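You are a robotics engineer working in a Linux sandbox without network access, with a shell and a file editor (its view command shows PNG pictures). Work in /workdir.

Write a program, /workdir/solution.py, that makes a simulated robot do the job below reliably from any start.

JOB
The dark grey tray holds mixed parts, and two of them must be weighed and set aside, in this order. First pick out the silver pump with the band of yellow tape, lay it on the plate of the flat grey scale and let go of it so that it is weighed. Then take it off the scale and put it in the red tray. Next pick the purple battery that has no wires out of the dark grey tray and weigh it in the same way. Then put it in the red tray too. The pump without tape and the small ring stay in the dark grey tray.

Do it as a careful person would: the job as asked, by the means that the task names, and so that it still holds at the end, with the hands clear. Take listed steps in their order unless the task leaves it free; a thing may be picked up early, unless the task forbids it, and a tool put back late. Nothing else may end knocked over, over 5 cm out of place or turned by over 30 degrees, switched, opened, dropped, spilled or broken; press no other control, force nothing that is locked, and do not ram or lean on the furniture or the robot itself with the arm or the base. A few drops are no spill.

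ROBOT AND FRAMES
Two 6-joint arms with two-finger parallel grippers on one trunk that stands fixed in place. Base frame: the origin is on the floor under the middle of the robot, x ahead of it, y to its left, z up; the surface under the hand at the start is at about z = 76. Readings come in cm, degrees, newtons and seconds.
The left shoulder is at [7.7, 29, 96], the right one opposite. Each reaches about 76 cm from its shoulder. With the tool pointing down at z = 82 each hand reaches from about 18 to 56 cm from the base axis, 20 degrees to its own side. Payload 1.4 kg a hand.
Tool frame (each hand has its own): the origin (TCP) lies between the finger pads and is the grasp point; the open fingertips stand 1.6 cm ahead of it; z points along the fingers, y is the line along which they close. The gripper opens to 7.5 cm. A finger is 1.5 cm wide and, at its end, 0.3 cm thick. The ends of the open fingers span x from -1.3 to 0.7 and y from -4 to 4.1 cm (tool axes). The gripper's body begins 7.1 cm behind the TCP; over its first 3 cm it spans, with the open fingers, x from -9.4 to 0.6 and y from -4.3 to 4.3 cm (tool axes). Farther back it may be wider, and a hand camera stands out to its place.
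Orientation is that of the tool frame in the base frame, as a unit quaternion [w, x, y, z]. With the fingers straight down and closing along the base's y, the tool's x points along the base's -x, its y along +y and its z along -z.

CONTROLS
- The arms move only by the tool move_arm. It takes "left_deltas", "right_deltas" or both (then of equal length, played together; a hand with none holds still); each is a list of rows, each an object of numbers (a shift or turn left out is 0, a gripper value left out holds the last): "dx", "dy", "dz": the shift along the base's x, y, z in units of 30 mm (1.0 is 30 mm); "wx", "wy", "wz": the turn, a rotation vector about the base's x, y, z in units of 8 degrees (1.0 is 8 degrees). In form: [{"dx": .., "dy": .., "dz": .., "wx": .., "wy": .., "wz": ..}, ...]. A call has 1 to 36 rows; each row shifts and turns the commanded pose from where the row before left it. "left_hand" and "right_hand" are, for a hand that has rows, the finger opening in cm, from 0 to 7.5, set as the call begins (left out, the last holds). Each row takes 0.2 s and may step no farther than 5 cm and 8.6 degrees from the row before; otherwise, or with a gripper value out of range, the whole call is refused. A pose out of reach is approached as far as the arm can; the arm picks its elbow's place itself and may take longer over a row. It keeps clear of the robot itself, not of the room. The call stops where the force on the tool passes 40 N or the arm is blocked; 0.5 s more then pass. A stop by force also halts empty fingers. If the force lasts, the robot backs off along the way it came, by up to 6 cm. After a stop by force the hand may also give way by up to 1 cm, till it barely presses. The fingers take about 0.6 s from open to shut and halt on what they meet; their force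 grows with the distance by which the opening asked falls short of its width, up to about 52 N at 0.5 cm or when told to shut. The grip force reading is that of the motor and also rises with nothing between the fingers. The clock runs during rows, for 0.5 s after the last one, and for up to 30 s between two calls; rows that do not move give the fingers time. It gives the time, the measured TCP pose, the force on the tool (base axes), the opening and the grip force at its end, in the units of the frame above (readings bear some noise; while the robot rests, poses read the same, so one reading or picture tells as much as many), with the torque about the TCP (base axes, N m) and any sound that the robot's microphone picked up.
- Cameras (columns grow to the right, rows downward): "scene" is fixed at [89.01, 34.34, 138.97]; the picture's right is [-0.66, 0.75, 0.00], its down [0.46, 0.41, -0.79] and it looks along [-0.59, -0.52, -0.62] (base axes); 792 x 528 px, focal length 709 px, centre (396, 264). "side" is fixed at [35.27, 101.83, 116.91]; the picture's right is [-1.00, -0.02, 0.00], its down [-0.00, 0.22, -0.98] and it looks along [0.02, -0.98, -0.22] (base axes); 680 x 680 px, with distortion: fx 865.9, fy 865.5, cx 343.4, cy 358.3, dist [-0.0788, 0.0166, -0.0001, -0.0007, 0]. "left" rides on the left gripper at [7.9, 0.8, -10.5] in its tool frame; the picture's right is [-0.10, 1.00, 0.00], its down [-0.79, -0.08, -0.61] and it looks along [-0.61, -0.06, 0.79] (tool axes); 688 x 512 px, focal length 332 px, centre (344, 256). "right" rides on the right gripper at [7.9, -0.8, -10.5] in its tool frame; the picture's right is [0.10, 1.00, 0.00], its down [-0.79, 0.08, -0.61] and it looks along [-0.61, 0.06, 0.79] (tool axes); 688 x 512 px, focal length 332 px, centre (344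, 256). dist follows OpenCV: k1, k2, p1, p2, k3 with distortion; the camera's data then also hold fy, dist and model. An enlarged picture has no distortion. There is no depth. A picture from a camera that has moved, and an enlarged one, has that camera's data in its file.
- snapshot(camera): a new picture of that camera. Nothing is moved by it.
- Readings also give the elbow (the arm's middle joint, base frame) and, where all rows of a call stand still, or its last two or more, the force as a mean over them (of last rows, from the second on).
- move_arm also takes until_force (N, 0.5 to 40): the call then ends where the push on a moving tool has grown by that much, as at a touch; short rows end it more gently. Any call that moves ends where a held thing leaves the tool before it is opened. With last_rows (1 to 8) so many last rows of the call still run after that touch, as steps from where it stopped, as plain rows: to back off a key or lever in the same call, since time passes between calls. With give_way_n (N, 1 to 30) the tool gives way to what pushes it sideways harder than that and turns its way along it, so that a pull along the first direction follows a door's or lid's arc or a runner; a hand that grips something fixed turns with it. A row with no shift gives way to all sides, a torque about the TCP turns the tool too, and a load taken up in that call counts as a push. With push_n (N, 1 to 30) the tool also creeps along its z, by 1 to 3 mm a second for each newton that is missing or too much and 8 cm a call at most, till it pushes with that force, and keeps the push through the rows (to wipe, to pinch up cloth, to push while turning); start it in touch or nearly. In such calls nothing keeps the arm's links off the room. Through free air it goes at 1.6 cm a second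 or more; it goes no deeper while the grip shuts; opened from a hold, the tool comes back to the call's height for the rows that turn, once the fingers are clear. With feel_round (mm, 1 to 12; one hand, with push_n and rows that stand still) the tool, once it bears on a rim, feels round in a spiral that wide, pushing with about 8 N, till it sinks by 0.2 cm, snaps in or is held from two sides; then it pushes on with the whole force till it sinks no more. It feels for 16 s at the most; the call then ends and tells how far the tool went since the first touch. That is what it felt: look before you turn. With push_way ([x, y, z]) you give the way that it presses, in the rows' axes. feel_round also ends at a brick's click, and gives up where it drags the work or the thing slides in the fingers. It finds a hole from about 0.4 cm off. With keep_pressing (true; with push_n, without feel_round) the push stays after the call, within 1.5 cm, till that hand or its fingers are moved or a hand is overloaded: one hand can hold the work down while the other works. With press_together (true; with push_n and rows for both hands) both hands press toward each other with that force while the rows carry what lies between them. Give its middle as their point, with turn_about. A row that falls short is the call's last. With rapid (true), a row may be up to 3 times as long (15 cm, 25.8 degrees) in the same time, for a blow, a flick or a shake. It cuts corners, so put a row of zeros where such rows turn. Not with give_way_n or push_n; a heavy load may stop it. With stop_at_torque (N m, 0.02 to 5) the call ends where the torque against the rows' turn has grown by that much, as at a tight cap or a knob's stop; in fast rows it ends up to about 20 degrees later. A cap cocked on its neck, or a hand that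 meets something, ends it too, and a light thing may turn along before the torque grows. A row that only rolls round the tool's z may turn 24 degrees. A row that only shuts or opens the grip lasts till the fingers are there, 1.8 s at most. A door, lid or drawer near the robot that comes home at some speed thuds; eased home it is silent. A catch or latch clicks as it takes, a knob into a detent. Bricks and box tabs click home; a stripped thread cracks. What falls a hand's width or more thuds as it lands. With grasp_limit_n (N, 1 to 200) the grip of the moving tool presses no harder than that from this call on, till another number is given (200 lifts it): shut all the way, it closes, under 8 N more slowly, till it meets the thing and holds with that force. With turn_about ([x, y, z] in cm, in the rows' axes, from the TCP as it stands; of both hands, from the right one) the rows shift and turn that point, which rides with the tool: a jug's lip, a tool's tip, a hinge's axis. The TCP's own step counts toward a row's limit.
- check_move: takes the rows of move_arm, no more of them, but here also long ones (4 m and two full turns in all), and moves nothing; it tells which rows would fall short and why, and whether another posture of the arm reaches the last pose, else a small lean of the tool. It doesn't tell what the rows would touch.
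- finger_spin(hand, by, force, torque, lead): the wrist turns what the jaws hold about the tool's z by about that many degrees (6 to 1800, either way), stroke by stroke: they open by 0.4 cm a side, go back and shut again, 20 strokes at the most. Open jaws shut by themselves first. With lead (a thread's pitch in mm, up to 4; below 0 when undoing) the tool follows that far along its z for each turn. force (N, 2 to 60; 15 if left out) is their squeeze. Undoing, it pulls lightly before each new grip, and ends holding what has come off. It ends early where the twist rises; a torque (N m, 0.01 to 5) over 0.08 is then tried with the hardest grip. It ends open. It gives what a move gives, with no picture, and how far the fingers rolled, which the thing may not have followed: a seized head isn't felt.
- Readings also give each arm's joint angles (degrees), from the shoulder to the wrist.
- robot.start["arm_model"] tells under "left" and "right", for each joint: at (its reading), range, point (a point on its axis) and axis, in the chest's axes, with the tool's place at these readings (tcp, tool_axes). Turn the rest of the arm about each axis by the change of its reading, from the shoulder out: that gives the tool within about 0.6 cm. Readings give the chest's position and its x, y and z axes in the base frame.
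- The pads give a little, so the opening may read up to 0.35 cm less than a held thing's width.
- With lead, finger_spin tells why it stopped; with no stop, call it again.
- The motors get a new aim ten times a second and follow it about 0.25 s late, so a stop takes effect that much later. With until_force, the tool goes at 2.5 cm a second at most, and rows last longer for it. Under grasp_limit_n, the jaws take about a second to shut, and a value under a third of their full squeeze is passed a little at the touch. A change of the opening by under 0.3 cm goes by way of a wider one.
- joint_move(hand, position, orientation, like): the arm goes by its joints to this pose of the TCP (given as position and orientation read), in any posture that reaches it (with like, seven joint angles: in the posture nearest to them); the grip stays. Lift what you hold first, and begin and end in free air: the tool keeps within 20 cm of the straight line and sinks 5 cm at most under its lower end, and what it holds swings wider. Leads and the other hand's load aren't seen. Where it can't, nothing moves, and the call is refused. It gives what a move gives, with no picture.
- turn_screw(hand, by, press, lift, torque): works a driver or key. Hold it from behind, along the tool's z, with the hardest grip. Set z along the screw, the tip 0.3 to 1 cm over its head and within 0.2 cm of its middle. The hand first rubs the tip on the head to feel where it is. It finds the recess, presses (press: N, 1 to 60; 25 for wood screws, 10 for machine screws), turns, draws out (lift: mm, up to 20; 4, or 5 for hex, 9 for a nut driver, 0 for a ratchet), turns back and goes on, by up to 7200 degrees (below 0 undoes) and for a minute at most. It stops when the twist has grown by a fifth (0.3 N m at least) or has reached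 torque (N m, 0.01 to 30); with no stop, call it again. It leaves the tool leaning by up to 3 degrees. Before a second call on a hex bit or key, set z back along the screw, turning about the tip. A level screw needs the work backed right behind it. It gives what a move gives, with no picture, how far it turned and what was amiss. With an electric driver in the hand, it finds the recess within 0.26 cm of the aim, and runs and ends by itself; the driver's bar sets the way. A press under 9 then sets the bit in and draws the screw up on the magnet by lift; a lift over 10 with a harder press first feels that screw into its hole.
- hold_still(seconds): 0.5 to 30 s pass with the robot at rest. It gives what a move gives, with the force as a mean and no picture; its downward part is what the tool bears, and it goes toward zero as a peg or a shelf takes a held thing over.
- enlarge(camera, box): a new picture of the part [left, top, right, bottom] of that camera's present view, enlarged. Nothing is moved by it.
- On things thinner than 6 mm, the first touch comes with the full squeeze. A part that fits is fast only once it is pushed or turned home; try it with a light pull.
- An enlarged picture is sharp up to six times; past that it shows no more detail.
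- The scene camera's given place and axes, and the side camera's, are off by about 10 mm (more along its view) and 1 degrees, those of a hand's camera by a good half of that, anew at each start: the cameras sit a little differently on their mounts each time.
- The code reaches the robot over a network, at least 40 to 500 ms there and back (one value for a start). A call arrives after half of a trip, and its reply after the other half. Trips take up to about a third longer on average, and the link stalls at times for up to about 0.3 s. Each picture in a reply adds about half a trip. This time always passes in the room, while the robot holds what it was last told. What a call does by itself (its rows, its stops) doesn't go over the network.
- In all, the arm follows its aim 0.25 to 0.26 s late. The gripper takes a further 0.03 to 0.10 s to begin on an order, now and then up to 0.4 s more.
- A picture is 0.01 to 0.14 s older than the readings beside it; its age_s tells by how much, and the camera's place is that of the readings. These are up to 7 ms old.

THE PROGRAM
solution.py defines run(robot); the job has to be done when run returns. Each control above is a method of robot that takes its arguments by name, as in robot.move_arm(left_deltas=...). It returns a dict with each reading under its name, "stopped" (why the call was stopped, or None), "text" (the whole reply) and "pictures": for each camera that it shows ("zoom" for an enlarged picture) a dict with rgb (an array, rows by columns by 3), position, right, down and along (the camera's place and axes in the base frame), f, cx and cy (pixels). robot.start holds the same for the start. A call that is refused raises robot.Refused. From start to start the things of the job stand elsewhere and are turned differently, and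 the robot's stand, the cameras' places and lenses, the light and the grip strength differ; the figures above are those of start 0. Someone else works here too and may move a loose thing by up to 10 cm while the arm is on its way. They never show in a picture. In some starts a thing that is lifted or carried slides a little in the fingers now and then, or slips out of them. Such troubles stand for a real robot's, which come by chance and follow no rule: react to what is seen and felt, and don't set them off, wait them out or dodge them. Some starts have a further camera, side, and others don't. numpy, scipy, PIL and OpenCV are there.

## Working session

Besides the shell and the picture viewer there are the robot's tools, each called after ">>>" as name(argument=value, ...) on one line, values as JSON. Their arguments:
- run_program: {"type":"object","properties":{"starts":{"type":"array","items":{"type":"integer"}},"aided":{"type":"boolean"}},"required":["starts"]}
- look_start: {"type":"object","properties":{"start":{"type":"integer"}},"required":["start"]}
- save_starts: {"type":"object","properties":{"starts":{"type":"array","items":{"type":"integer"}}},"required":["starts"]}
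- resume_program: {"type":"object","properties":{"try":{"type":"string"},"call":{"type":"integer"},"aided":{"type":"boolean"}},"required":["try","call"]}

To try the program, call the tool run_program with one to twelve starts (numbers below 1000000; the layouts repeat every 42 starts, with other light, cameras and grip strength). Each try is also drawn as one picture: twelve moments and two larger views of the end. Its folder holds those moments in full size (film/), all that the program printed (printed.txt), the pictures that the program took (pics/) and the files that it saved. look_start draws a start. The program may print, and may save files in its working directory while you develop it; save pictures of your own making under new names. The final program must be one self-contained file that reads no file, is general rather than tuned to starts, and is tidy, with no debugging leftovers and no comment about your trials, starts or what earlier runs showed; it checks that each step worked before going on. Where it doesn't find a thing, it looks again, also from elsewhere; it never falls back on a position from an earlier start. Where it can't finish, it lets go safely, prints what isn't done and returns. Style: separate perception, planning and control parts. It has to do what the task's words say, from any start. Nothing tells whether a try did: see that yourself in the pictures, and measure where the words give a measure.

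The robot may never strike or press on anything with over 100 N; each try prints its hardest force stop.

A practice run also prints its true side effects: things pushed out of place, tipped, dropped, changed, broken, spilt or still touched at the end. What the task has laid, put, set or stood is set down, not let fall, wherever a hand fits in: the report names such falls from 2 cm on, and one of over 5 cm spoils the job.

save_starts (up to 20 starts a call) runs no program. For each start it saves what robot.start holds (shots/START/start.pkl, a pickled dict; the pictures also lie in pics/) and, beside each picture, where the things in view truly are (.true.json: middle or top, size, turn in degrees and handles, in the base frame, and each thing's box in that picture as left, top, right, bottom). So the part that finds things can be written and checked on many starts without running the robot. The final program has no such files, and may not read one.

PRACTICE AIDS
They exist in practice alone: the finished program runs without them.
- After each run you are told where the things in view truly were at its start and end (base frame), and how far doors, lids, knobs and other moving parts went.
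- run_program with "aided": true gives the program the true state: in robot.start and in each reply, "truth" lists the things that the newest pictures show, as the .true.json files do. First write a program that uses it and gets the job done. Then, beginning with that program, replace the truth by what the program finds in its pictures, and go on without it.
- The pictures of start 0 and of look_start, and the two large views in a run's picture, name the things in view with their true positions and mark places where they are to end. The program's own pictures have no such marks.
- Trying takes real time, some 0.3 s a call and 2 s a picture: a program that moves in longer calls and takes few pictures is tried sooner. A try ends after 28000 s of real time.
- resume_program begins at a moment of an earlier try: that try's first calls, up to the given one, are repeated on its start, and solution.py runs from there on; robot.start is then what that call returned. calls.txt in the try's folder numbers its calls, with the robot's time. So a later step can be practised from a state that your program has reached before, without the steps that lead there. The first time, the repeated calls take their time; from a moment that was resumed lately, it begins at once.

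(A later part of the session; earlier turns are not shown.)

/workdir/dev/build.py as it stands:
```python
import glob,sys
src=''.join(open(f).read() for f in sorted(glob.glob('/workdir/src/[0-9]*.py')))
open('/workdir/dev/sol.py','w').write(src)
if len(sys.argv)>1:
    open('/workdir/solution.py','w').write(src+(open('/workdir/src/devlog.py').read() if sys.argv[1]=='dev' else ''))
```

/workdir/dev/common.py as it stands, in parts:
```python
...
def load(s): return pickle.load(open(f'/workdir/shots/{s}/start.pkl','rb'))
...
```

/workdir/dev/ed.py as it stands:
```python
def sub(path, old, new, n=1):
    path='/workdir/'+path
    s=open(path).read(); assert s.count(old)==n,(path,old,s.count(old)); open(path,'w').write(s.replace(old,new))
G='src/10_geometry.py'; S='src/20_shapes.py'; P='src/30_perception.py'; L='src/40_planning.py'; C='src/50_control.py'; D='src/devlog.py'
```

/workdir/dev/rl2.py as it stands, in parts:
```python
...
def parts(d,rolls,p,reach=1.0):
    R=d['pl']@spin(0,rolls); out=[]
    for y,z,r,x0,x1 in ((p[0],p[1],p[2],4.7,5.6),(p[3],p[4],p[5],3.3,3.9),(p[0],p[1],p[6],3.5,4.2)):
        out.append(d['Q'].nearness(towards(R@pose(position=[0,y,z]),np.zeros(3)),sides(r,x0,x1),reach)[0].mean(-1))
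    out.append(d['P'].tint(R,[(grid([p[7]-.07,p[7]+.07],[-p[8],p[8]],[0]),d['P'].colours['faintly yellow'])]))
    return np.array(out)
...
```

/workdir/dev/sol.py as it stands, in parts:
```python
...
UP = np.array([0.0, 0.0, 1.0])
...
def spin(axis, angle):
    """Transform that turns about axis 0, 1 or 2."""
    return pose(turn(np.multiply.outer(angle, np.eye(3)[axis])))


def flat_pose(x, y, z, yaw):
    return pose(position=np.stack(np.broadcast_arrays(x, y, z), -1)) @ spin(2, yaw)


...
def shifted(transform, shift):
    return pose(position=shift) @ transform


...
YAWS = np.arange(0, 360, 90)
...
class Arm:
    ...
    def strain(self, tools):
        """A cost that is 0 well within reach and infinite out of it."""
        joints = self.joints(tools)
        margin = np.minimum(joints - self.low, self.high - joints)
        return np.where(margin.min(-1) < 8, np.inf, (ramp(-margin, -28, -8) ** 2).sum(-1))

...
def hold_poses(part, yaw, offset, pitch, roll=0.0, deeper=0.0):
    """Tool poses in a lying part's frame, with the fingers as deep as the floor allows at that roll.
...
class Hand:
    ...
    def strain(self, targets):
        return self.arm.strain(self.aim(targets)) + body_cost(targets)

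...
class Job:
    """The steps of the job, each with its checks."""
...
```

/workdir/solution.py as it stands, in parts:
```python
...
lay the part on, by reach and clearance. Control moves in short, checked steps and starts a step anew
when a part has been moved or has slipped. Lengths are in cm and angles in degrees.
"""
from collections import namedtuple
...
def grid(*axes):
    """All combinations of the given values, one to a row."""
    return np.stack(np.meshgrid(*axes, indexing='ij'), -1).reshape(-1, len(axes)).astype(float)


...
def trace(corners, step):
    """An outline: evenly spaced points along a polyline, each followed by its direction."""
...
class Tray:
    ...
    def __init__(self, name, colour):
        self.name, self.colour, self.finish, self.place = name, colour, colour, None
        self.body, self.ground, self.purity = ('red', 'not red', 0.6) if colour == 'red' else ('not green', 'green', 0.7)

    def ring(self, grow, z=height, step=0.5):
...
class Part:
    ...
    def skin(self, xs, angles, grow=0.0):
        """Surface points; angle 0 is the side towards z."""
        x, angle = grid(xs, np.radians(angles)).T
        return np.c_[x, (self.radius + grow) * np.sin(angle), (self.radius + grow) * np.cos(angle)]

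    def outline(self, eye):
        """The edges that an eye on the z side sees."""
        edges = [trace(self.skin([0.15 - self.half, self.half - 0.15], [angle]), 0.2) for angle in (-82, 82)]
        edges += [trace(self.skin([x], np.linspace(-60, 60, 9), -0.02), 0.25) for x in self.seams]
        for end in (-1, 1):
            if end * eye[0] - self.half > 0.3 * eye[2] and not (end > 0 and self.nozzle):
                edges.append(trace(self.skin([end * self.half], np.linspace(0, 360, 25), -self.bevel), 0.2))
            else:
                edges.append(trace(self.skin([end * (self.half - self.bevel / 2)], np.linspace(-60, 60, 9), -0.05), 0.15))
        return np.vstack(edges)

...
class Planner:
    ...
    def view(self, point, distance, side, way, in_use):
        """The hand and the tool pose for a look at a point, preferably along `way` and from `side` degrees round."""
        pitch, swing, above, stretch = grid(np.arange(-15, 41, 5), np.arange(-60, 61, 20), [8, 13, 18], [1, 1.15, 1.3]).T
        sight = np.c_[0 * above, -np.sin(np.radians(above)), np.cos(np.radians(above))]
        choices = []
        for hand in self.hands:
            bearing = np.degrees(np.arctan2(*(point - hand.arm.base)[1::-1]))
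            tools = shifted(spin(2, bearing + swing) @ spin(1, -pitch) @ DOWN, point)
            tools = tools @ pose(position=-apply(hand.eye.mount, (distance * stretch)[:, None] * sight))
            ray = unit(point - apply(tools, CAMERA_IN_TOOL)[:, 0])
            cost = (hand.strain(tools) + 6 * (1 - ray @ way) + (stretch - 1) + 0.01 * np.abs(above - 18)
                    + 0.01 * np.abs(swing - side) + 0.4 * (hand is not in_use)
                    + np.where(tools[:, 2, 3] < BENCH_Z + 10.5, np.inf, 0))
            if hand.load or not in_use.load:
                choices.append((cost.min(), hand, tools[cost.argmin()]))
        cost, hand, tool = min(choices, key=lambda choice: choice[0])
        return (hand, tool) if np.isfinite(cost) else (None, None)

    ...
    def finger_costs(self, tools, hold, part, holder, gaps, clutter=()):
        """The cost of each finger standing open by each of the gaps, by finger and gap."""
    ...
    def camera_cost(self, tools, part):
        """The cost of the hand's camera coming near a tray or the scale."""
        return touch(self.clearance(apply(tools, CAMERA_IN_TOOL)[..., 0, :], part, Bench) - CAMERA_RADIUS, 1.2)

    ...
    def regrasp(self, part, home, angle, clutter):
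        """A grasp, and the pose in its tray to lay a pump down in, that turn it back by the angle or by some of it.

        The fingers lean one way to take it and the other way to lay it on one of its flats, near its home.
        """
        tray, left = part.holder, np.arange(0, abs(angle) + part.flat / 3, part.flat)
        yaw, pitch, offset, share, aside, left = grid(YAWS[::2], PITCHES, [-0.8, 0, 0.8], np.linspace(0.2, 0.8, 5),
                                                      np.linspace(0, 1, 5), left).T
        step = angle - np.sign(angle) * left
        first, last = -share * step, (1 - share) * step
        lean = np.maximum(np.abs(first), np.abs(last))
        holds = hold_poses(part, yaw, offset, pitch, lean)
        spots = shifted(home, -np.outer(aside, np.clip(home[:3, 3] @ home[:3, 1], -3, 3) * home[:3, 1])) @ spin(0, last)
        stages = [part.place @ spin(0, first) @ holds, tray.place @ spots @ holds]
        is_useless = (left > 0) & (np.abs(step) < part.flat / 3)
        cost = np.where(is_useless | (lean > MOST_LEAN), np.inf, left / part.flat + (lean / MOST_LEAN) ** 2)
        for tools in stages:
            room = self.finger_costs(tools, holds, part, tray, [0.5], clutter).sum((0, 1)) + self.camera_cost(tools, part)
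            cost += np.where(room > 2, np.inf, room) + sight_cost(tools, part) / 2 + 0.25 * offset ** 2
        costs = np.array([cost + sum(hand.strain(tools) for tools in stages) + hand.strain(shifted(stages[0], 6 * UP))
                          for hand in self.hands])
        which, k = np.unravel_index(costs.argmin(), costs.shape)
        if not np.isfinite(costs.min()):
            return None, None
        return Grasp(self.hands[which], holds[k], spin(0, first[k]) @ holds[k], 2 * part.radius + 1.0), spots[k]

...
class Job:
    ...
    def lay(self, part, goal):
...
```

```bash
cd /workdir/dev; cat > /tmp/e.py <<'E'
from ed import *
sub(S,'''        self.body, self.ground, self.purity = ('red', 'not red', 0.6) if colour == 'red' else ('not green', 'green', 0.7)
''','''        self.body, self.ground = ('red', 'not red') if colour == 'red' else ('not green', 'green')
        self.purity = 0.6 if colour == 'red' else 0.7
''')
sub(S,'''                edges.append(trace(self.skin([end * (self.half - self.bevel / 2)], np.linspace(-60, 60, 9), -0.05), 0.15))
''','''                rim = self.skin([end * (self.half - self.bevel / 2)], np.linspace(-60, 60, 9), -0.05)
                edges.append(trace(rim, 0.15))
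''')
sub(L,'''        pitch, swing, above, stretch = grid(np.arange(-15, 41, 5), np.arange(-60, 61, 20), [8, 13, 18], [1, 1.15, 1.3]).T
''','''        pitch, swing, above, stretch = grid(np.arange(-15, 41, 5), np.arange(-60, 61, 20), [8, 13, 18],
                                            [1, 1.15, 1.3]).T
''')
sub(L,'''            room = self.finger_costs(tools, holds, part, tray, [0.5], clutter).sum((0, 1)) + self.camera_cost(tools, part)
''','''            fingers = self.finger_costs(tools, holds, part, tray, [0.5], clutter)
            room = fingers.sum((0, 1)) + self.camera_cost(tools, part)
''')
sub(G,'''when a part has been moved or has slipped. Lengths are in cm and angles in degrees.
''','''when a part has been moved or has slipped. If the pump without tape has rolled meanwhile, it is turned
back to how it lay. Lengths are in cm and angles in degrees.
''')
E
PYTHONPATH=. python3 /tmp/e.py; python3 build.py dev; cat ../src/droptest.py >> ../solution.py; awk 'length>120{print FILENAME":"FNR": "$0}' ../src/[1-5]0*.py; python3 -c "import ast;ast.parse(open('../solution.py').read())"; cp -r ../src ../src_v7
```

```text
(no output)
```

>>> run_program(starts=[130,148,126,129,135,136], aided=true)

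```text
start 130: the program ran to its end; ended at 1033 s after 741 calls; force stops 0; side effects: none; picture: runs/030_start130/film.png
truly, at the start (base frame, cm): yellow-taped pump middle [45.0, 4.5, 77.5], turned -4.0 degrees; bench scale pan top [54.8, -10.0, 77.8], turned -90.0 degrees; reject tray middle [55.9, -29.8, 78.0], turned 141.0 degrees; bare battery cell middle [50.4, 6.9, 77.0], turned -89.0 degrees; bench scale tare button middle [44.4, -15.5, 77.9], slid to -0.0 (shut 0.0, open 0.2); bench scale middle [53.0, -10.0, 76.9], turned -90.0 degrees; tester vent valve middle [57.6, 41.3, 80.9], turned to 0.0 degrees (shut 0.0, open 90.0); tester run button middle [57.6, 46.7, 80.2], slid to -0.0 (shut 0.0, open 0.3); pump tray middle [45.0, 7.0, 78.0], turned -90.0 degrees; bare pump middle [44.4, 9.6, 77.5], turned 0.0 degrees; charger power switch middle [57.6, 20.0, 80.5], turned to 0.0 degrees (shut 0.0, open 90.0); charger contact slide middle [64.0, 28.6, 81.4], slid to 1.6 (shut 0.0, open 1.6); tester clamp slide middle [65.2, 56.4, 81.9], slid to 2.0 (shut 0.0, open 2.0); laid-out set's intake weight middle [69.9, -20.8, 76.7], turned 90.0 degrees; spare bottle collar middle [50.6, 11.1, 77.1], turned -90.0 degrees; intake tube middle [70.7, -15.7, 76.8]
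truly, at the end (base frame, cm): yellow-taped pump middle [55.3, -28.9, 77.5], turned 50.0 degrees; bench scale pan top [54.8, -10.0, 77.8], turned -90.0 degrees; reject tray middle [55.9, -29.8, 78.0], turned 141.0 degrees; bare battery cell middle [56.3, -33.3, 77.0], turned -129.0 degrees; tester vent valve middle [57.6, 41.3, 80.9], turned to 0.0 degrees (shut 0.0, open 90.0); tester run button middle [57.6, 46.7, 80.2], slid to -0.0 (shut 0.0, open 0.3); bench scale tare button middle [44.4, -15.5, 77.9], slid to -0.0 (shut 0.0, open 0.2); charger power switch middle [57.6, 20.0, 80.5], turned to 0.0 degrees (shut 0.0, open 90.0); charger contact slide middle [64.0, 28.6, 81.4], slid to 1.6 (shut 0.0, open 1.6); bare pump middle [44.5, 7.8, 77.5], turned 0.0 degrees; spare bottle collar middle [50.5, 11.3, 77.1], turned -90.0 degrees; pump tray middle [45.0, 7.2, 78.0], turned -89.0 degrees; tester clamp slide middle [65.2, 56.4, 81.9], slid to 2.0 (shut 0.0, open 2.0)
truly, parts that move: bench scale tare button slides from 0 (shut) to 2 (open) mm: -0 at the start, -0 to -0 on the way, -0 at the end; tester vent valve turns from 0 (shut) to 90 (open) degrees: 0 at the start, 0 to 0 on the way, 0 at the end; tester run button slides from 0 (shut) to 3 (open) mm: -0 at the start, -0 to -0 on the way, -0 at the end; charger power switch turns from 0 (shut) to 90 (open) degrees: 0 at the start, 0 to 0 on the way, 0 at the end; charger contact slide slides from 0 (shut) to 16 (open) mm: 16 at the start, 16 to 16 on the way, 16 at the end; tester clamp slide slides from 0 (shut) to 20 (open) mm: 20 at the start, 20 to 20 on the way, 20 at the end; green start button slides from 0 (shut) to 3 (open) mm: -0 at the start, -0 to -0 on the way, -0 at the end; red stop button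 slides from 0 (shut) to 3 (open) mm: -0 at the start, -0 to -0 on the way, -0 at the end
Trying anew with the taped pump: test drop
Trying anew with the taped pump: stopped in row 8 (right hand): the held thing left the tool; the commanded pose is now the measured one
Trying anew with the bare battery: test drop

start 148: the program ran to its end; ended at 707 s after 430 calls; force stops 0; side effects: pump was pushed out of place; picture: runs/030_start148/film.png
truly, at the start (base frame, cm): yellow-taped pump middle [40.0, 9.5, 77.5], turned -4.0 degrees; bench scale pan top [49.8, -5.0, 77.8], turned -90.0 degrees; reject tray middle [39.2, -36.1, 78.0], turned -114.0 degrees; bare battery cell middle [45.4, 11.9, 77.0], turned -89.0 degrees; bench scale tare button middle [39.4, -10.5, 77.9], slid to -0.0 (shut 0.0, open 0.2); bench scale middle [48.0, -5.0, 76.9], turned -90.0 degrees; tester vent valve middle [52.6, 46.3, 80.9], turned to 0.0 degrees (shut 0.0, open 90.0); tester run button middle [52.6, 51.7, 80.2], slid to -0.0 (shut 0.0, open 0.3); pump tray middle [40.0, 12.0, 78.0], turned -90.0 degrees; bare pump middle [39.4, 14.6, 77.5], turned 0.0 degrees; charger power switch middle [52.6, 25.0, 80.5], turned to 0.0 degrees (shut 0.0, open 90.0); charger contact slide middle [59.0, 33.6, 81.4], slid to 1.6 (shut 0.0, open 1.6); spare bottle collar middle [45.6, 16.1, 77.1], turned -90.0 degrees; laid-out set's intake weight middle [64.9, -15.8, 76.7], turned 90.0 degrees; intake tube middle [65.7, -10.7, 76.8]; laid-out set's bottle collar middle [66.7, -5.9, 77.4], turned 143.0 degrees
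truly, at the end (base frame, cm): yellow-taped pump middle [39.4, -37.2, 77.5], turned -24.0 degrees; bench scale pan top [49.8, -5.0, 77.8], turned -90.0 degrees; reject tray middle [39.2, -36.1, 78.0], turned -114.0 degrees; bare battery cell middle [43.1, 4.4, 76.7], turned 0.0 degrees; tester vent valve middle [52.6, 46.3, 80.9], turned to 0.0 degrees (shut 0.0, open 90.0); tester run button middle [52.6, 51.7, 80.2], slid to -0.0 (shut 0.0, open 0.3); charger power switch middle [52.6, 25.0, 80.5], turned to 0.0 degrees (shut 0.0, open 90.0); charger contact slide middle [59.0, 33.6, 81.4], slid to 1.6 (shut 0.0, open 1.6); bare pump middle [39.4, 12.4, 77.5], turned 0.0 degrees; spare bottle collar middle [45.5, 16.2, 77.1], turned -90.0 degrees; pump tray middle [40.0, 12.2, 78.0], turned -89.0 degrees; bench scale tare button middle [39.4, -10.5, 77.9], slid to -0.0 (shut 0.0, open 0.2)
truly, parts that move: bench scale tare button slides from 0 (shut) to 2 (open) mm: -0 at the start, -0 to -0 on the way, -0 at the end; tester vent valve turns from 0 (shut) to 90 (open) degrees: 0 at the start, 0 to 0 on the way, 0 at the end; tester run button slides from 0 (shut) to 3 (open) mm: -0 at the start, -0 to -0 on the way, -0 at the end; charger power switch turns from 0 (shut) to 90 (open) degrees: 0 at the start, 0 to 0 on the way, 0 at the end; charger contact slide slides from 0 (shut) to 16 (open) mm: 16 at the start, 16 to 16 on the way, 16 at the end; tester clamp slide slides from 0 (shut) to 20 (open) mm: 20 at the start, 20 to 20 on the way, 20 at the end
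Trying anew with the taped pump: test drop
Trying anew with the taped pump: it is not where it was
Trying anew with the bare battery: test drop
Trying anew with the bare battery: the fingers met something
Trying anew with the bare battery: the fingers met something
Trying anew with the bare battery: it is not where it was
Trying anew with the bare battery: the fingers met something
Trying anew with the bare battery: the fingers missed it
Trying anew with the bare battery: it is moving away
Trying anew with the bare battery: the fingers met something
Trying anew with the bare battery: the fingers met something
Trying anew with the bare battery: the fingers met something
Stopping: the bare battery could not be brought to the scale
Not done: bringing the bare battery to the scale.
Not done: bringing the bare battery to the red tray.

start 126: the program ran to its end; ended at 981 s after 538 calls; force stops 0; side effects: none; picture: runs/030_start126/film.png
truly, at the start (base frame, cm): yellow-taped pump middle [45.0, 9.5, 77.5], turned -4.0 degrees; bench scale pan top [54.8, -5.0, 77.8], turned -90.0 degrees; reject tray middle [53.4, -25.7, 78.0], turned 158.0 degrees; bare battery cell middle [50.4, 11.9, 77.0], turned -89.0 degrees; bare pump middle [44.4, 14.6, 77.5], turned 0.0 degrees; bench scale tare button middle [44.4, -10.5, 77.9], slid to -0.0 (shut 0.0, open 0.2); pump tray middle [45.0, 12.0, 78.0], turned -90.0 degrees; spare bottle collar middle [50.6, 16.1, 77.1], turned -90.0 degrees; bench scale middle [53.0, -5.0, 76.9], turned -90.0 degrees; charger power switch middle [57.6, 25.0, 80.5], turned to 0.0 degrees (shut 0.0, open 90.0); charger contact slide middle [64.0, 33.6, 81.4], slid to 1.6 (shut 0.0, open 1.6)
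truly, at the end (base frame, cm): yellow-taped pump middle [52.2, -24.7, 77.5], turned 68.0 degrees; bench scale pan top [54.8, -5.0, 77.8], turned -90.0 degrees; reject tray middle [53.5, -25.6, 78.0], turned 159.0 degrees; bare battery cell middle [55.0, -28.9, 77.0], turned 68.0 degrees; tester vent valve middle [57.6, 46.3, 80.9], turned to 0.0 degrees (shut 0.0, open 90.0); bare pump middle [44.4, 14.6, 77.5], turned 0.0 degrees; charger power switch middle [57.6, 25.0, 80.5], turned to 0.0 degrees (shut 0.0, open 90.0); pump tray middle [45.0, 12.0, 78.0], turned -90.0 degrees; bench scale tare button middle [44.4, -10.5, 77.9], slid to -0.0 (shut 0.0, open 0.2); spare bottle collar middle [50.6, 16.1, 77.1], turned -90.0 degrees; charger contact slide middle [64.0, 33.6, 81.4], slid to 1.6 (shut 0.0, open 1.6)
truly, parts that move: bench scale tare button slides from 0 (shut) to 2 (open) mm: -0 at the start, -0 to -0 on the way, -0 at the end; charger power switch turns from 0 (shut) to 90 (open) degrees: 0 at the start, 0 to 0 on the way, 0 at the end; charger contact slide slides from 0 (shut) to 16 (open) mm: 16 at the start, 16 to 16 on the way, 16 at the end; tester vent valve turns from 0 (shut) to 90 (open) degrees: 0 at the start, 0 to 0 on the way, 0 at the end; tester run button slides from 0 (shut) to 3 (open) mm: -0 at the start, -0 to -0 on the way, -0 at the end; red stop button slides from 0 (shut) to 3 (open) mm: -0 at the start, -0 to -0 on the way, -0 at the end; green start button slides from 0 (shut) to 3 (open) mm: -0 at the start, -0 to -0 on the way, -0 at the end; counter zero button slides from 0 (shut) to 3 (open) mm: -0 at the start, -0 to -0 on the way, -0 at the end
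Trying anew with the taped pump: test drop
Trying anew with the taped pump: stopped in row 1 (right hand): the held thing left the tool; the commanded pose is now the measured one
Trying anew with the taped pump: stopped in row 16 (right hand): the held thing left the tool; the commanded pose is now the measured one
Trying anew with the taped pump: stopped in row 1 (right hand): the held thing left the tool; the commanded pose is now the measured one
Trying anew with the bare battery: test drop

start 129: the program ran to its end; ended at 881 s after 698 calls; force stops 0; side effects: none; picture: runs/030_start129/film.png
truly, at the start (base frame, cm): yellow-taped pump middle [50.0, 9.5, 77.5], turned -4.0 degrees; bench scale pan top [59.8, -5.0, 77.8], turned -90.0 degrees; reject tray middle [49.5, -29.4, 78.0], turned 154.0 degrees; bare battery cell middle [55.4, 11.9, 77.0], turned -89.0 degrees; bare pump middle [49.4, 14.6, 77.5], turned 0.0 degrees; pump tray middle [50.0, 12.0, 78.0], turned -90.0 degrees; spare bottle collar middle [55.6, 16.1, 77.1], turned -90.0 degrees; bench scale tare button middle [49.4, -10.5, 77.9], slid to -0.0 (shut 0.0, open 0.2); charger power switch middle [62.6, 25.0, 80.5], turned to 0.0 degrees (shut 0.0, open 90.0); bench scale middle [58.0, -5.0, 76.9], turned -90.0 degrees
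truly, at the end (base frame, cm): yellow-taped pump middle [48.6, -28.0, 77.5], turned 64.0 degrees; bench scale pan top [59.8, -5.0, 77.8], turned -90.0 degrees; reject tray middle [49.5, -29.4, 78.0], turned 154.0 degrees; bare battery cell middle [50.7, -33.0, 77.0], turned 64.0 degrees; bare pump middle [49.5, 12.6, 77.5], turned -1.0 degrees; pump tray middle [50.0, 12.0, 78.0], turned -90.0 degrees; charger power switch middle [62.6, 25.0, 80.5], turned to 0.0 degrees (shut 0.0, open 90.0); bench scale tare button middle [49.4, -10.5, 77.9], slid to -0.0 (shut 0.0, open 0.2); spare bottle collar middle [55.6, 16.1, 77.1], turned -90.0 degrees
truly, parts that move: bench scale tare button slides from 0 (shut) to 2 (open) mm: -0 at the start, -0 to -0 on the way, -0 at the end; charger power switch turns from 0 (shut) to 90 (open) degrees: 0 at the start, 0 to 0 on the way, 0 at the end; tester vent valve turns from 0 (shut) to 90 (open) degrees: 0 at the start, 0 to 0 on the way, 0 at the end; tester run button slides from 0 (shut) to 3 (open) mm: -0 at the start, -0 to -0 on the way, -0 at the end; charger contact slide slides from 0 (shut) to 16 (open) mm: 16 at the start, 16 to 16 on the way, 16 at the end; counter zero button slides from 0 (shut) to 3 (open) mm: -0 at the start, -0 to -0 on the way, -0 at the end; red stop button slides from 0 (shut) to 3 (open) mm: -0 at the start, -0 to -0 on the way, -0 at the end; green start button slides from 0 (shut) to 3 (open) mm: -0 at the start, -0 to -0 on the way, -0 at the end
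Trying anew with the taped pump: stopped in row 7 (left hand): the held thing left the tool; the commanded pose is now the measured one
Trying anew with the taped pump: test drop
Trying anew with the bare battery: test drop

start 135: the program ran to its end; ended at 200 s after 98 calls; force stops 0; side effects: none; picture: runs/030_start135/film.png
truly, at the start (base frame, cm): yellow-taped pump middle [45.0, 14.5, 77.5], turned -4.0 degrees; bench scale pan top [54.8, 0.0, 77.8], turned -90.0 degrees; reject tray middle [48.7, -21.3, 78.0], turned 141.0 degrees; bare battery cell middle [50.4, 16.9, 77.0], turned -89.0 degrees; bare pump middle [44.4, 19.6, 77.5], turned 0.0 degrees; pump tray middle [45.0, 17.0, 78.0], turned -90.0 degrees; bench scale tare button middle [44.4, -5.5, 77.9], slid to -0.0 (shut 0.0, open 0.2); spare bottle collar middle [50.6, 21.1, 77.1], turned -90.0 degrees; bench scale middle [53.0, 0.0, 76.9], turned -90.0 degrees; charger power switch middle [57.6, 30.0, 80.5], turned to 0.0 degrees (shut 0.0, open 90.0); charger contact slide middle [64.0, 38.6, 81.4], slid to 1.6 (shut 0.0, open 1.6)
truly, at the end (base frame, cm): yellow-taped pump middle [66.5, 2.0, 77.2], turned 90.0 degrees; bench scale pan top [54.8, 0.0, 77.8], turned -90.0 degrees; reject tray middle [48.7, -21.3, 78.0], turned 141.0 degrees; bare battery cell middle [50.4, 16.9, 77.0], turned -89.0 degrees; bare pump middle [44.4, 19.6, 77.5], turned 0.0 degrees; pump tray middle [45.0, 17.0, 78.0], turned -90.0 degrees; spare bottle collar middle [50.6, 21.1, 77.1], turned -90.0 degrees; bench scale tare button middle [44.4, -5.5, 77.9], slid to -0.0 (shut 0.0, open 0.2)
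truly, parts that move: bench scale tare button slides from 0 (shut) to 2 (open) mm: -0 at the start, -0 to -0 on the way, -0 at the end; charger power switch turns from 0 (shut) to 90 (open) degrees: 0 at the start, 0 to 0 on the way, 0 at the end; charger contact slide slides from 0 (shut) to 16 (open) mm: 16 at the start, 16 to 16 on the way, 16 at the end; tester vent valve turns from 0 (shut) to 90 (open) degrees: 0 at the start, 0 to 0 on the way, 0 at the end; tester run button slides from 0 (shut) to 3 (open) mm: -0 at the start, -0 to -0 on the way, -0 at the end
Trying anew with the taped pump: test drop
Trying anew with the taped pump: no grasp is within reach
Trying anew with the taped pump: no grasp is within reach
Trying anew with the taped pump: no grasp is within reach
Trying anew with the taped pump: no grasp is within reach
Trying anew with the taped pump: no grasp is within reach
Trying anew with the taped pump: no grasp is within reach
Trying anew with the taped pump: no grasp is within reach
Trying anew with the taped pump: no grasp is within reach
Trying anew with the taped pump: no grasp is within reach
Stopping: the taped pump could not be brought to the scale
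Not done: bringing the taped pump to the scale.
Not done: bringing the taped pump to the red tray.
Not done: bringing the bare battery to the scale.
Not done: bringing the bare battery to the red tray.

start 136: the program ran to its end; ended at 832 s after 583 calls; force stops 0; side effects: none; picture: runs/030_start136/film.png
truly, at the start (base frame, cm): yellow-taped pump middle [45.0, 4.5, 77.5], turned -4.0 degrees; bench scale pan top [54.8, -10.0, 77.8], turned -90.0 degrees; reject tray middle [37.7, -35.3, 78.0], turned -121.0 degrees; bare battery cell middle [50.4, 6.9, 77.0], turned -89.0 degrees; bench scale tare button middle [44.4, -15.5, 77.9], slid to -0.0 (shut 0.0, open 0.2); tester vent valve middle [57.6, 41.3, 80.9], turned to 0.0 degrees (shut 0.0, open 90.0); tester run button middle [57.6, 46.7, 80.2], slid to -0.0 (shut 0.0, open 0.3); bench scale middle [53.0, -10.0, 76.9], turned -90.0 degrees; charger power switch middle [57.6, 20.0, 80.5], turned to 0.0 degrees (shut 0.0, open 90.0); pump tray middle [45.0, 7.0, 78.0], turned -90.0 degrees; charger contact slide middle [64.0, 28.6, 81.4], slid to 1.6 (shut 0.0, open 1.6); bare pump middle [44.4, 9.6, 77.5], turned 0.0 degrees; spare bottle collar middle [50.6, 11.1, 77.1], turned -90.0 degrees
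truly, at the end (base frame, cm): yellow-taped pump middle [32.6, -29.1, 77.5], turned -28.0 degrees; bench scale pan top [54.8, -10.0, 77.8], turned -90.0 degrees; reject tray middle [31.7, -29.2, 78.0], turned -121.0 degrees; bare battery cell middle [32.5, -32.5, 77.0], turned 149.0 degrees; tester vent valve middle [57.6, 41.3, 80.9], turned to 0.0 degrees (shut 0.0, open 90.0); bench scale tare button middle [44.4, -15.5, 77.9], slid to -0.0 (shut 0.0, open 0.2); charger power switch middle [57.6, 20.0, 80.5], turned to 0.0 degrees (shut 0.0, open 90.0); charger contact slide middle [64.0, 28.6, 81.4], slid to 1.6 (shut 0.0, open 1.6); bare pump middle [44.8, 7.6, 77.5], turned 2.0 degrees; spare bottle collar middle [50.6, 11.1, 77.1], turned -90.0 degrees; pump tray middle [45.0, 7.0, 78.0], turned -90.0 degrees
truly, parts that move: bench scale tare button slides from 0 (shut) to 2 (open) mm: -0 at the start, -0 to -0 on the way, -0 at the end; tester vent valve turns from 0 (shut) to 90 (open) degrees: 0 at the start, 0 to 0 on the way, 0 at the end; tester run button slides from 0 (shut) to 3 (open) mm: -0 at the start, -0 to -0 on the way, -0 at the end; charger power switch turns from 0 (shut) to 90 (open) degrees: 0 at the start, 0 to 0 on the way, 0 at the end; charger contact slide slides from 0 (shut) to 16 (open) mm: 16 at the start, 16 to 16 on the way, 16 at the end; tester clamp slide slides from 0 (shut) to 20 (open) mm: 20 at the start, 20 to 20 on the way, 20 at the end
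Trying anew with the taped pump: test drop
Trying anew with the bare battery: test drop
```

```bash
cd /workdir/dev; cat tl.sh; grep -n -E "DROP|SETBACK|PLAN grasp" ../runs/030_start148/log.txt | cut -c1-220 | tail -22; ls ../runs | grep -E "^02[12]"| tr '\n' ' '
```

```text
#!/bin/bash
# tl.sh run t0 t1 width
awk -v a=$2 -v b=$3 '$1>=a && $1<=b' /workdir/runs/$1/log.txt | sed -E "s/\('yellow'/(Y/; s/\('bare b'/(B/; s/\('bare p'/(P/; s/dark grey tray/dark/; s/ p-?0\.0\)/)/g; s/ 76\.00//g; s/ +/ /g" | cut -c1-${4:-170}
270: 249.0 PLAN grasp taped pump -> red tray ('right', '[-0.41 0.00 1.14 yaw-0.0 roll0.0 pitch20.0]', 'open 3.90', array([34.58, 59.16, 56.7 , 44.52, 93.97, 10.98])) 0.8s
368: 340.2 PLAN grasp bare battery -> scale ('left', '[-1.22 0.38 1.32 yaw180.0 roll10.0 pitch5.0]', 'open 2.28', array([ 31.6 ,  42.06,  93.54,  33.34,  91.54, -55.74])) 2.6s
414: 384.0 DROP ('bare battery', 'scale', 'source', 3.0, -7.0, 0) 0.9199794910790916
425: 399.2 SETBACK test drop
440: 405.7 PLAN grasp bare battery -> scale ('right', '[-0.13 -0.38 1.41 yaw0.0 roll15.0 pitch5.0]', 'open 1.68', array([37.07, 58.24, 64.43, 44.58, 80.6 , 36.15])) 3.0s
461: 433.8 SETBACK the fingers met something
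476: 440.8 PLAN grasp bare battery -> scale ('right', '[0.83 0.17 1.41 yaw180.0 roll10.0 pitch15.0]', 'open 1.83', array([40.99, 51.18, 77.01, 33.95, 92.23, 41.07])) 3.0s
492: 459.7 SETBACK the fingers met something
507: 466.9 PLAN grasp bare battery -> scale ('left', '[0.08 0.64 1.72 yaw-90.0 roll0.0 pitch15.0]', 'open 5.65', array([ 33.79,  45.74,  85.07,  40.42,  77.79, -53.98])) 1.5s
513: 478.7 SETBACK it is not where it was
524: 482.4 PLAN grasp bare battery -> scale ('right', '[-1.70 -0.24 1.38 yaw-0.0 roll10.0 pitch30.0]', 'open 1.68', array([ 44.96,  41.45,  98.39,  11.28, 103.17,  41.86])) 2.0s
553: 513.2 SETBACK the fingers met something
579: 529.4 PLAN grasp bare battery -> scale ('right', '[-0.22 0.11 1.30 yaw180.0 roll5.0 pitch10.0]', 'open 2.94', array([39.86, 57.17, 60.69, 51.16, 92.22, 37.99])) 1.1s
612: 562.8 SETBACK the fingers missed it
626: 569.7 PLAN grasp bare battery -> scale ('left', '[1.34 -0.11 1.27 yaw180.0 roll-5.0 pitch35.0]', 'open 2.58', array([ 40.19,  30.97, 113.31,   5.24, 108.78,  37.35])) 1.0s
648: 593.6 SETBACK it is moving away
673: 611.1 PLAN grasp bare battery -> scale ('right', '[0.53 -0.24 1.38 yaw-0.0 roll10.0 pitch30.0]', 'open 1.68', array([ 43.15,  44.65,  92.46,  13.68, 102.35,  40.34])) 2.8s
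691: 635.4 SETBACK the fingers met something
706: 642.7 PLAN grasp bare battery -> scale ('right', '[1.67 -0.16 1.35 yaw0.0 roll10.0 pitch5.0]', 'open 1.83', array([36.99, 65.95, 48.54, 55.54, 84.93, 36.89])) 2.4s
729: 667.3 SETBACK the fingers met something
744: 674.3 PLAN grasp bare battery -> scale ('right', '[-0.15 0.36 1.49 yaw-90.0 roll0.0 pitch20.0]', 'open 5.50', array([ 41.35,  55.99,  66.79,  43.89,  74.95, -47.77])) 2.4s
765: 697.4 SETBACK the fingers met something
021_start1 021_start11 021_start18 021_start20 021_start22 021_start23 021_start24 021_start3 022_start0 022_start10 022_start13 022_start15 022_start17 022_start21 022_start25 022_start26 022_start27 022_start28 022_start4 022_start8 
```

```bash
cd /workdir/dev; ./tl.sh 030_start148 399 434 200; grep -n -E "SETBACK|detect_part" ../runs/021_start3/log.txt | cut -c1-260 | head -14
```

```text
 399.2 #259 l 5 [44.33 5.09 85.16 yaw2.9 roll0.1 pitch2.8] lag [-0.32 -0.05 -0.92 0.53 1.16 0.09] w2.32 g0 F [ 0. 0. -2.]
 399.2 SETBACK test drop
 401.7 #260 l 5 [44.38 5.07 85.53 yaw2.8 roll-0.1 pitch3.2] lag [-0.27 -0.07 -0.55 0.31 0.7 0.08] w0.03 g19 F [ 0. -1. -1.]
 401.7 WATCH None (Y, [39.4, -37.2, 77.5], -24.0, 126) (B, [43.1, 4.4, 76.7], 1.0, 72) (P, [39.4, 12.3, 77.5], 0.0, 107)
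 401.7 > nudge [44.38 5.07 86.50 yaw2.8 roll-0.1 pitch3.2]
 403.3 #262 l 2 [44.62 4.94 86.86 yaw2.8 roll-0.5 pitch3.6] lag [-0.07 -0.18 -0.4 0.11 0.58 0.07] w0.03 g19 F [ 1. -1. -2.]
 403.3 WATCH None (Y, [39.4, -37.2, 77.5], -24.0, 126) (B, [43.1, 4.4, 76.7], 1.0, 72) (P, [39.4, 12.3, 77.5], 0.0, 107)
 403.3 > pick bare battery scale
 403.3 > locate bare battery
 403.3 > look_at [43.29 5.04] 24.0 0
 405.7 #264 l 6 [42.38 5.95 88.47 yaw-33.4 roll0.4 pitch4.2] lag [ 0.05 0.09 -0.62 0.75 0.45 0.43] w7.52 g0 F [ 4. -2. -0.]
 405.7 track pic58 dark True 96/74/58 (39.58 11.60 y2.4) TRUE (40.00 12.10 y0.0) err [ 0. 0. -0.1 0.89 0.15 0. ] 0.7s
 405.7 track pic58 scale True 96/96/87 (48.11 -4.96 y2.0) TRUE (48.00 -5.00 y0.0) err [ 0. 0. -0.17 1.34 0.08 0. ] 0.5s
 405.7 track pic58 red tray True 96/85/43 (40.33 -36.83 y156.6) TRUE (39.20 -36.10 y-24.0) err [ 0. 0. -0.13 0.9 -0.01 0. ] 0.6s
 405.7 detect_part pic58 bare battery 80/79/47 74/75/55 83/73/55 67/76/56 61/82/37 67/74/56 ('bench', '(42.83 4.75 0.72 y2.6)', 'TRUE (43.10 4.40 0.70 y1.0)') 1.1s
 405.7 clutter 9759
 405.7 PLAN grasp bare battery -> scale ('right', '[-0.13 -0.38 1.41 yaw0.0 roll15.0 pitch5.0]', 'open 1.68', array([37.07, 58.24, 64.43, 44.58, 80.6 , 36.15])) 3.0s
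 405.7 > park
 415.7 #266 l 14 [27.31 40.93 97.93 yaw0.1 roll0.3 pitch-0.1] lag [ 0.31 -0.07 -0.07 0.33 0.11 0.11] w7.52 g0 F [3. 1. 2.]
 420.0 #267 r 17 [42.78 2.11 86.05 yaw3.1 roll14.6 pitch5.0] lag [-0.03 -0.25 0.43 -0.37 -0.01 0.43] w1.70 g0 F [2. 0. 0.]
 420.0 track pic59 dark True 95/71/74 (40.15 12.40 y1.1) TRUE (40.00 12.10 y0.0) err [ 0. 0. 0.14 -2.01 -0.31 0. ] 0.7s
 420.0 track_part pic59 True 79/97/88 (43.28 4.66 0.72 y-0.3) TRUE (43.10 4.40 0.70 y1.0)
 420.0 > nudge [43.15 3.00 82.93 yaw-0.3 roll15.0 pitch5.0]
 423.5 #269 r 5 [43.47 3.17 83.10 yaw-0.5 roll15.2 pitch5.7] lag [ 0.35 -0.04 0.88 -0.05 -0.85 0.08] w1.70 g0 F [ 0. -0. 2.]
 423.5 track pic60 dark True 88/71/67 (40.10 12.43 y1.1) TRUE (40.00 12.10 y0.0) err [ 0. 0. 0.04 -1.85 -0.25 0. ] 0.8s
 423.5 track_part pic60 True 87/98/100 (43.23 4.72 0.72 y0.5) TRUE (43.10 4.40 0.70 y1.0)
 423.5 > nudge [43.10 3.91 79.72 yaw0.5 roll15.0 pitch5.0]
 427.0 #271 r 5 [43.01 3.72 79.98 yaw-0.2 roll15.0 pitch4.6] lag [ 0.29 -0.26 1.15 -0.04 -0.5 -0.64] w1.70 g0 F [ 2. -0. 4.]
 427.0 track pic61 dark True 90/69/56 (39.99 12.53 y1.1) TRUE (40.00 12.10 y0.0) err [ 0. 0. -0.06 -1.65 -0.23 0. ] 0.7s
 427.0 track_part pic61 True 68/96/88 (42.99 4.84 0.72 y3.5) TRUE (43.10 4.40 0.70 y1.0)
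 427.0 > nudge [42.91 3.99 79.88 yaw3.5 roll15.0 pitch5.0]
 430.0 #273 r 3 [42.95 3.81 79.86 yaw3.3 roll15.1 pitch4.8] lag [ 0.32 -0.44 1.13 0.13 -0.36 -0.8 ] w1.70 g0 F [-6. -6. 3.]
 430.0 track pic62 dark True 89/68/56 (39.93 12.49 y1.0) TRUE (40.00 12.10 y0.0) err [ 0. 0. -0.08 -1.55 -0.16 0. ] 0.7s
 430.0 track_part pic62 True 63/91/97 (42.96 4.77 0.72 y1.5 p0.1) TRUE (43.10 4.40 0.70 y1.0)
 430.0 > sink [42.84 4.20 78.83 yaw1.5 roll15.0 pitch5.1] 0.15
 432.6 #275 r 1 [42.96 3.90 79.83 yaw3.4 roll15.2 pitch4.9] lag [ 0.34 -0.49 1.5 0.13 -0.49 -0.7 ] w1.70 g0 F [-5. -6. 3.]
 433.8 #276 r 1 [42.97 3.95 79.80 yaw3.4 roll15.2 pitch4.9] lag [ 0.35 -0.56 1.85 0.13 -0.49 -0.7 ] w1.73 g1 F [-5. -6. 6.]
 433.8 SETBACK the fingers met something
 433.8 > nudge [43.00 3.41 81.80 yaw3.4 roll15.2 pitch4.9] 0.5
46:  49.5   detect_part pic9 taped pump 84/83/100 49/71/78 81/83/100 ('dark grey tray', '(1.44 2.39 1.50 y175.2 p-0.1)', 'TRUE (1.29 2.41 1.50 y176.0 p0.0)') 0.7s
127: 123.7   detect_part pic19 taped pump 79/94/100 47/96/100 80/95/100 ('scale', '(1.47 5.00 3.00 y2.5 p-0.1)', 'TRUE (1.61 4.98 3.00 y1.0 p0.0)') 0.7s
137: 131.7   detect_part pic21 taped pump 79/96/100 39/97/100 79/95/100 ('scale', '(1.46 5.00 3.00 y2.4 p-0.1)', 'TRUE (1.61 4.98 3.00 y1.0 p0.0)') 0.6s
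147: 139.3 SETBACK it is not where it was
157: 144.6   detect_part pic24 taped pump 72/99/97 48/96/100 79/99/97 ('bench', '(72.33 -2.47 1.20 y-71.2 p-0.0)', 'TRUE (72.47 -3.05 1.20 y-75.0 p0.0)') 0.7s
163: 149.3   detect_part pic25 taped pump 69/100/100 53/100/100 88/100/100 36/66/100 38/54/100 45/68/100 ('bench', '(72.48 -2.66 1.21 y-71.2 p-0.0)', 'TRUE (72.47 -3.05 1.20 y-75.0 p0.0)') 1.2s
167: 149.3 SETBACK no grasp is within reach
176: 154.6   detect_part pic26 taped pump 70/100/100 53/99/100 86/99/100 50/63/100 41/65/100 50/57/100 ('bench', '(72.53 -2.62 1.21 y-70.8 p-0.0)', 'TRUE (72.47 -3.05 1.20 y-75.0 p0.0)') 1.3s
180: 154.6 SETBACK no grasp is within reach
189: 160.1   detect_part pic27 taped pump 77/99/100 49/98/100 89/100/100 46/70/100 37/60/100 54/67/100 ('bench', '(72.45 -2.68 1.21 y-72.6 p-0.0)', 'TRUE (72.47 -3.05 1.20 y-75.0 p0.0)') ('bench', '(102.98 -18.73 1.20 y130.5 p0.0)', 'TRUE (72.47 -3.05 1.20 y-7
193: 160.1 SETBACK no grasp is within reach
202: 165.4   detect_part pic28 taped pump 80/99/100 51/99/100 87/99/100 45/65/100 39/56/100 38/66/100 ('bench', '(72.47 -2.66 1.21 y-72.9 p-0.0)', 'TRUE (72.47 -3.05 1.20 y-75.0 p0.0)') 1.3s
206: 165.4 SETBACK no grasp is within reach
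215: 170.7   detect_part pic29 taped pump 75/99/100 52/98/100 87/100/100 51/59/100 41/54/100 43/68/100 ('bench', '(72.53 -2.60 1.21 y-70.9 p-0.0)', 'TRUE (72.47 -3.05 1.20 y-75.0 p0.0)') 1.0s
```

```bash
cd /workdir/dev; cat t8.py | head -30; cat common.py | head -30
```

```text
from common import *; from sol import *; import sol,time,sys,types
np.set_printoptions(precision=1,suppress=True,linewidth=220)
def ori(T):
    R = T[:3, :3] @ DOWN[:3, :3]; y, r, p = Rotation.from_matrix(R).as_euler('ZXY', degrees=True); return '[%.1f %.1f %.1f y%.0f r%.0f p%.0f]' % (*T[:3, 3], y, r, -p)
for s in map(int,sys.argv[1:]):
    S=load(s); T=truth(s); J=Job(types.SimpleNamespace(start=S)); sc=J.scene
    for n,f in (('pump tray',sc.source),('bench scale',sc.scale),('reject tray',sc.target)): f.place=flat_pose(*T[n]['centre'][:2],76,T[n]['yaw']+90)
    B=sc.bystander; B.holder=sc.source; n='bare pump'
    home=inv(sc.source.place)@flat_pose(*T[n]['centre'],T[n]['yaw'])@flat_pose(-1.29,0,0,0)
    print(s,sc.source.place[:2,3],home[:3,3],home[:2,0])
    cl=np.array([5.6,4.1])+1.35*np.c_[np.cos(np.arange(60)),np.sin(np.arange(60))]
    for ang in (120,90,60,30):
        B.local=home@flat_pose(0,-ang/57.3*1.2,0,0); t0=time.time()
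        g,sp=J.planner.regrasp(B,home,-ang,cl)
        print('  ',ang, g and (g.hand.name,ori(g.approach),ori(sp@g.hold),g.hand.arm.joints(B.place@g.approach),g.hand.arm.joints(sc.source.place@sp@g.hold)),'%.1f'%(time.time()-t0))
    h=J.hands[0]; print(h.arm.low,h.arm.high)
    for yaw in (0,180):
      for pitch in (-20,-10,0,10,20):
        for roll in (-15,15):
            T=B.place@spin(0,roll)@hold_poses(B,yaw,0,pitch,15)
            print(yaw,pitch,roll,h.arm.joints(T),h.strain(T[None]),h.strain(shifted(T,6*UP)[None]))
import pickle, json, glob, os, numpy as np, cv2
def load(s): return pickle.load(open(f'/workdir/shots/{s}/start.pkl','rb'))
def truth(s):
    T={}
    for f in glob.glob(f'/workdir/shots/{s}/pics/*.true.json'):
        for t in json.load(open(f))['things']: T[t['name']]=t
    return T
def mosaic(ims,cols,path,labels=None):
    h=max(i.shape[0] for i in ims); w=max(i.shape[1] for i in ims)
    rows=(len(ims)+cols-1)//cols
    M=np.zeros((rows*h,cols*w,3),np.uint8)
    for k,i in enumerate(ims):
        i=np.ascontiguousarray(i).copy()
        if labels: cv2.putText(i,str(labels[k]),(4,16),0,0.55,(255,255,0),2)
        M[k//cols*h:k//cols*h+i.shape[0],k%cols*w:k%cols*w+i.shape[1]]=i
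    cv2.imwrite(path,M[...,::-1])
def data(run): return pickle.load(open(f'/workdir/runs/{run}/data.pkl','rb'))
```

```bash
cd /workdir/dev; cat > /tmp/reach.py <<'E'
from common import *; from sol import *; import sol,types
S=load(3); J=Job(types.SimpleNamespace(start=S)); part=J.scene.parts[0]
print(J.hands[0].arm.low,J.hands[0].arm.high,J.hands[0].arm.base, abs(J.hands[0].arm.links), J.hands[0].arm.wrist_in_tool)
for y in (-10,-3,5):
  for yawp in (0,30,60,90,105,120,150):
    row=[]
    for maxroll,maxp in ((15,35),(25,35),(35,35),(35,40),(45,40)):
        yaw,pitch,roll=grid(YAWS,np.arange(0,maxp+1,5),np.arange(-maxroll,maxroll+1,5)).T
        best=0
        for x in np.arange(58,80,0.5):
            tools=flat_pose(x,y,77.2,yawp)@spin(0,roll)@hold_poses(part,yaw,0*yaw,pitch,roll)
            ok=any(np.isfinite(h.strain(tools)+h.strain(shifted(tools,6*UP))).any() for h in J.hands)
            if ok: best=x
        row.append(best)
    print(y,yawp,row)
E
PYTHONPATH=. python3 /tmp/reach.py 2>&1 | sed 's/np.float64//g'
```

```text
Traceback (most recent call last):
  File "/tmp/reach.py", line 1, in <module>
    from common import *; from sol import *; import sol,types
    ^^^^^^^^^^^^^^^^^^^^
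  File "/workdir/dev/common.py", line 1, in <module>
    import pickle, json, glob, os, numpy as np, cv2
ModuleNotFoundError: No module named 'cv2'
```

```bash
cd /workdir/dev; echo $PYTHONPATH; PYTHONPATH=.:$PYTHONPATH python3 /tmp/reach.py 2>&1 | sed 's/np.float64//g'
```

```text
[-148.  -88.   24.  -88.    2. -118.] [173. 118. 175.  88. 178. 118.] [ 5.996  29.9888 91.9   ] [26.40296925 25.22456856  7.39946148] [-4.40951769e+00  2.30570957e-04 -1.66341036e+01]
-10 0 [(67.0), (68.5), (69.5), (71.0), (71.0)]
-10 30 [(66.5), (67.5), (68.5), (70.5), (70.5)]
-10 60 [(67.0), (70.0), (73.0), (73.0), (73.0)]
-10 90 [(67.0), (67.5), (71.5), (71.5), (73.0)]
-10 105 [(68.0), (68.0), (70.0), (70.0), (72.0)]
-10 120 [(67.5), (67.5), (71.0), (71.0), (73.0)]
-10 150 [(66.5), (70.0), (73.0), (73.0), (73.0)]
-3 0 [(64.5), (66.5), (68.0), (69.0), (69.0)]
-3 30 [(63.0), (63.5), (67.5), (67.5), (67.5)]
-3 60 [(64.5), (67.5), (70.0), (70.5), (70.5)]
-3 90 [(64.0), (66.0), (70.0), (70.0), (70.5)]
-3 105 [(65.0), (65.0), (68.0), (68.0), (70.0)]
-3 120 [(65.0), (65.0), (67.5), (67.5), (70.0)]
-3 150 [(63.0), (67.0), (70.5), (70.5), (70.5)]
5 0 [(65.5), (67.0), (68.5), (70.0), (70.0)]
5 30 [(64.0), (68.0), (71.5), (71.5), (71.5)]
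5 60 [(66.0), (66.0), (68.5), (68.5), (71.0)]
5 90 [(65.0), (66.5), (70.5), (70.5), (71.5)]
5 105 [(64.5), (68.0), (71.5), (71.5), (71.5)]
5 120 [(65.5), (68.0), (71.0), (71.0), (71.0)]
5 150 [(64.5), (65.0), (66.5), (67.5), (67.5)]
```

```bash
cd /workdir/dev; python3 build.py dev
```

```text
(no output)
```

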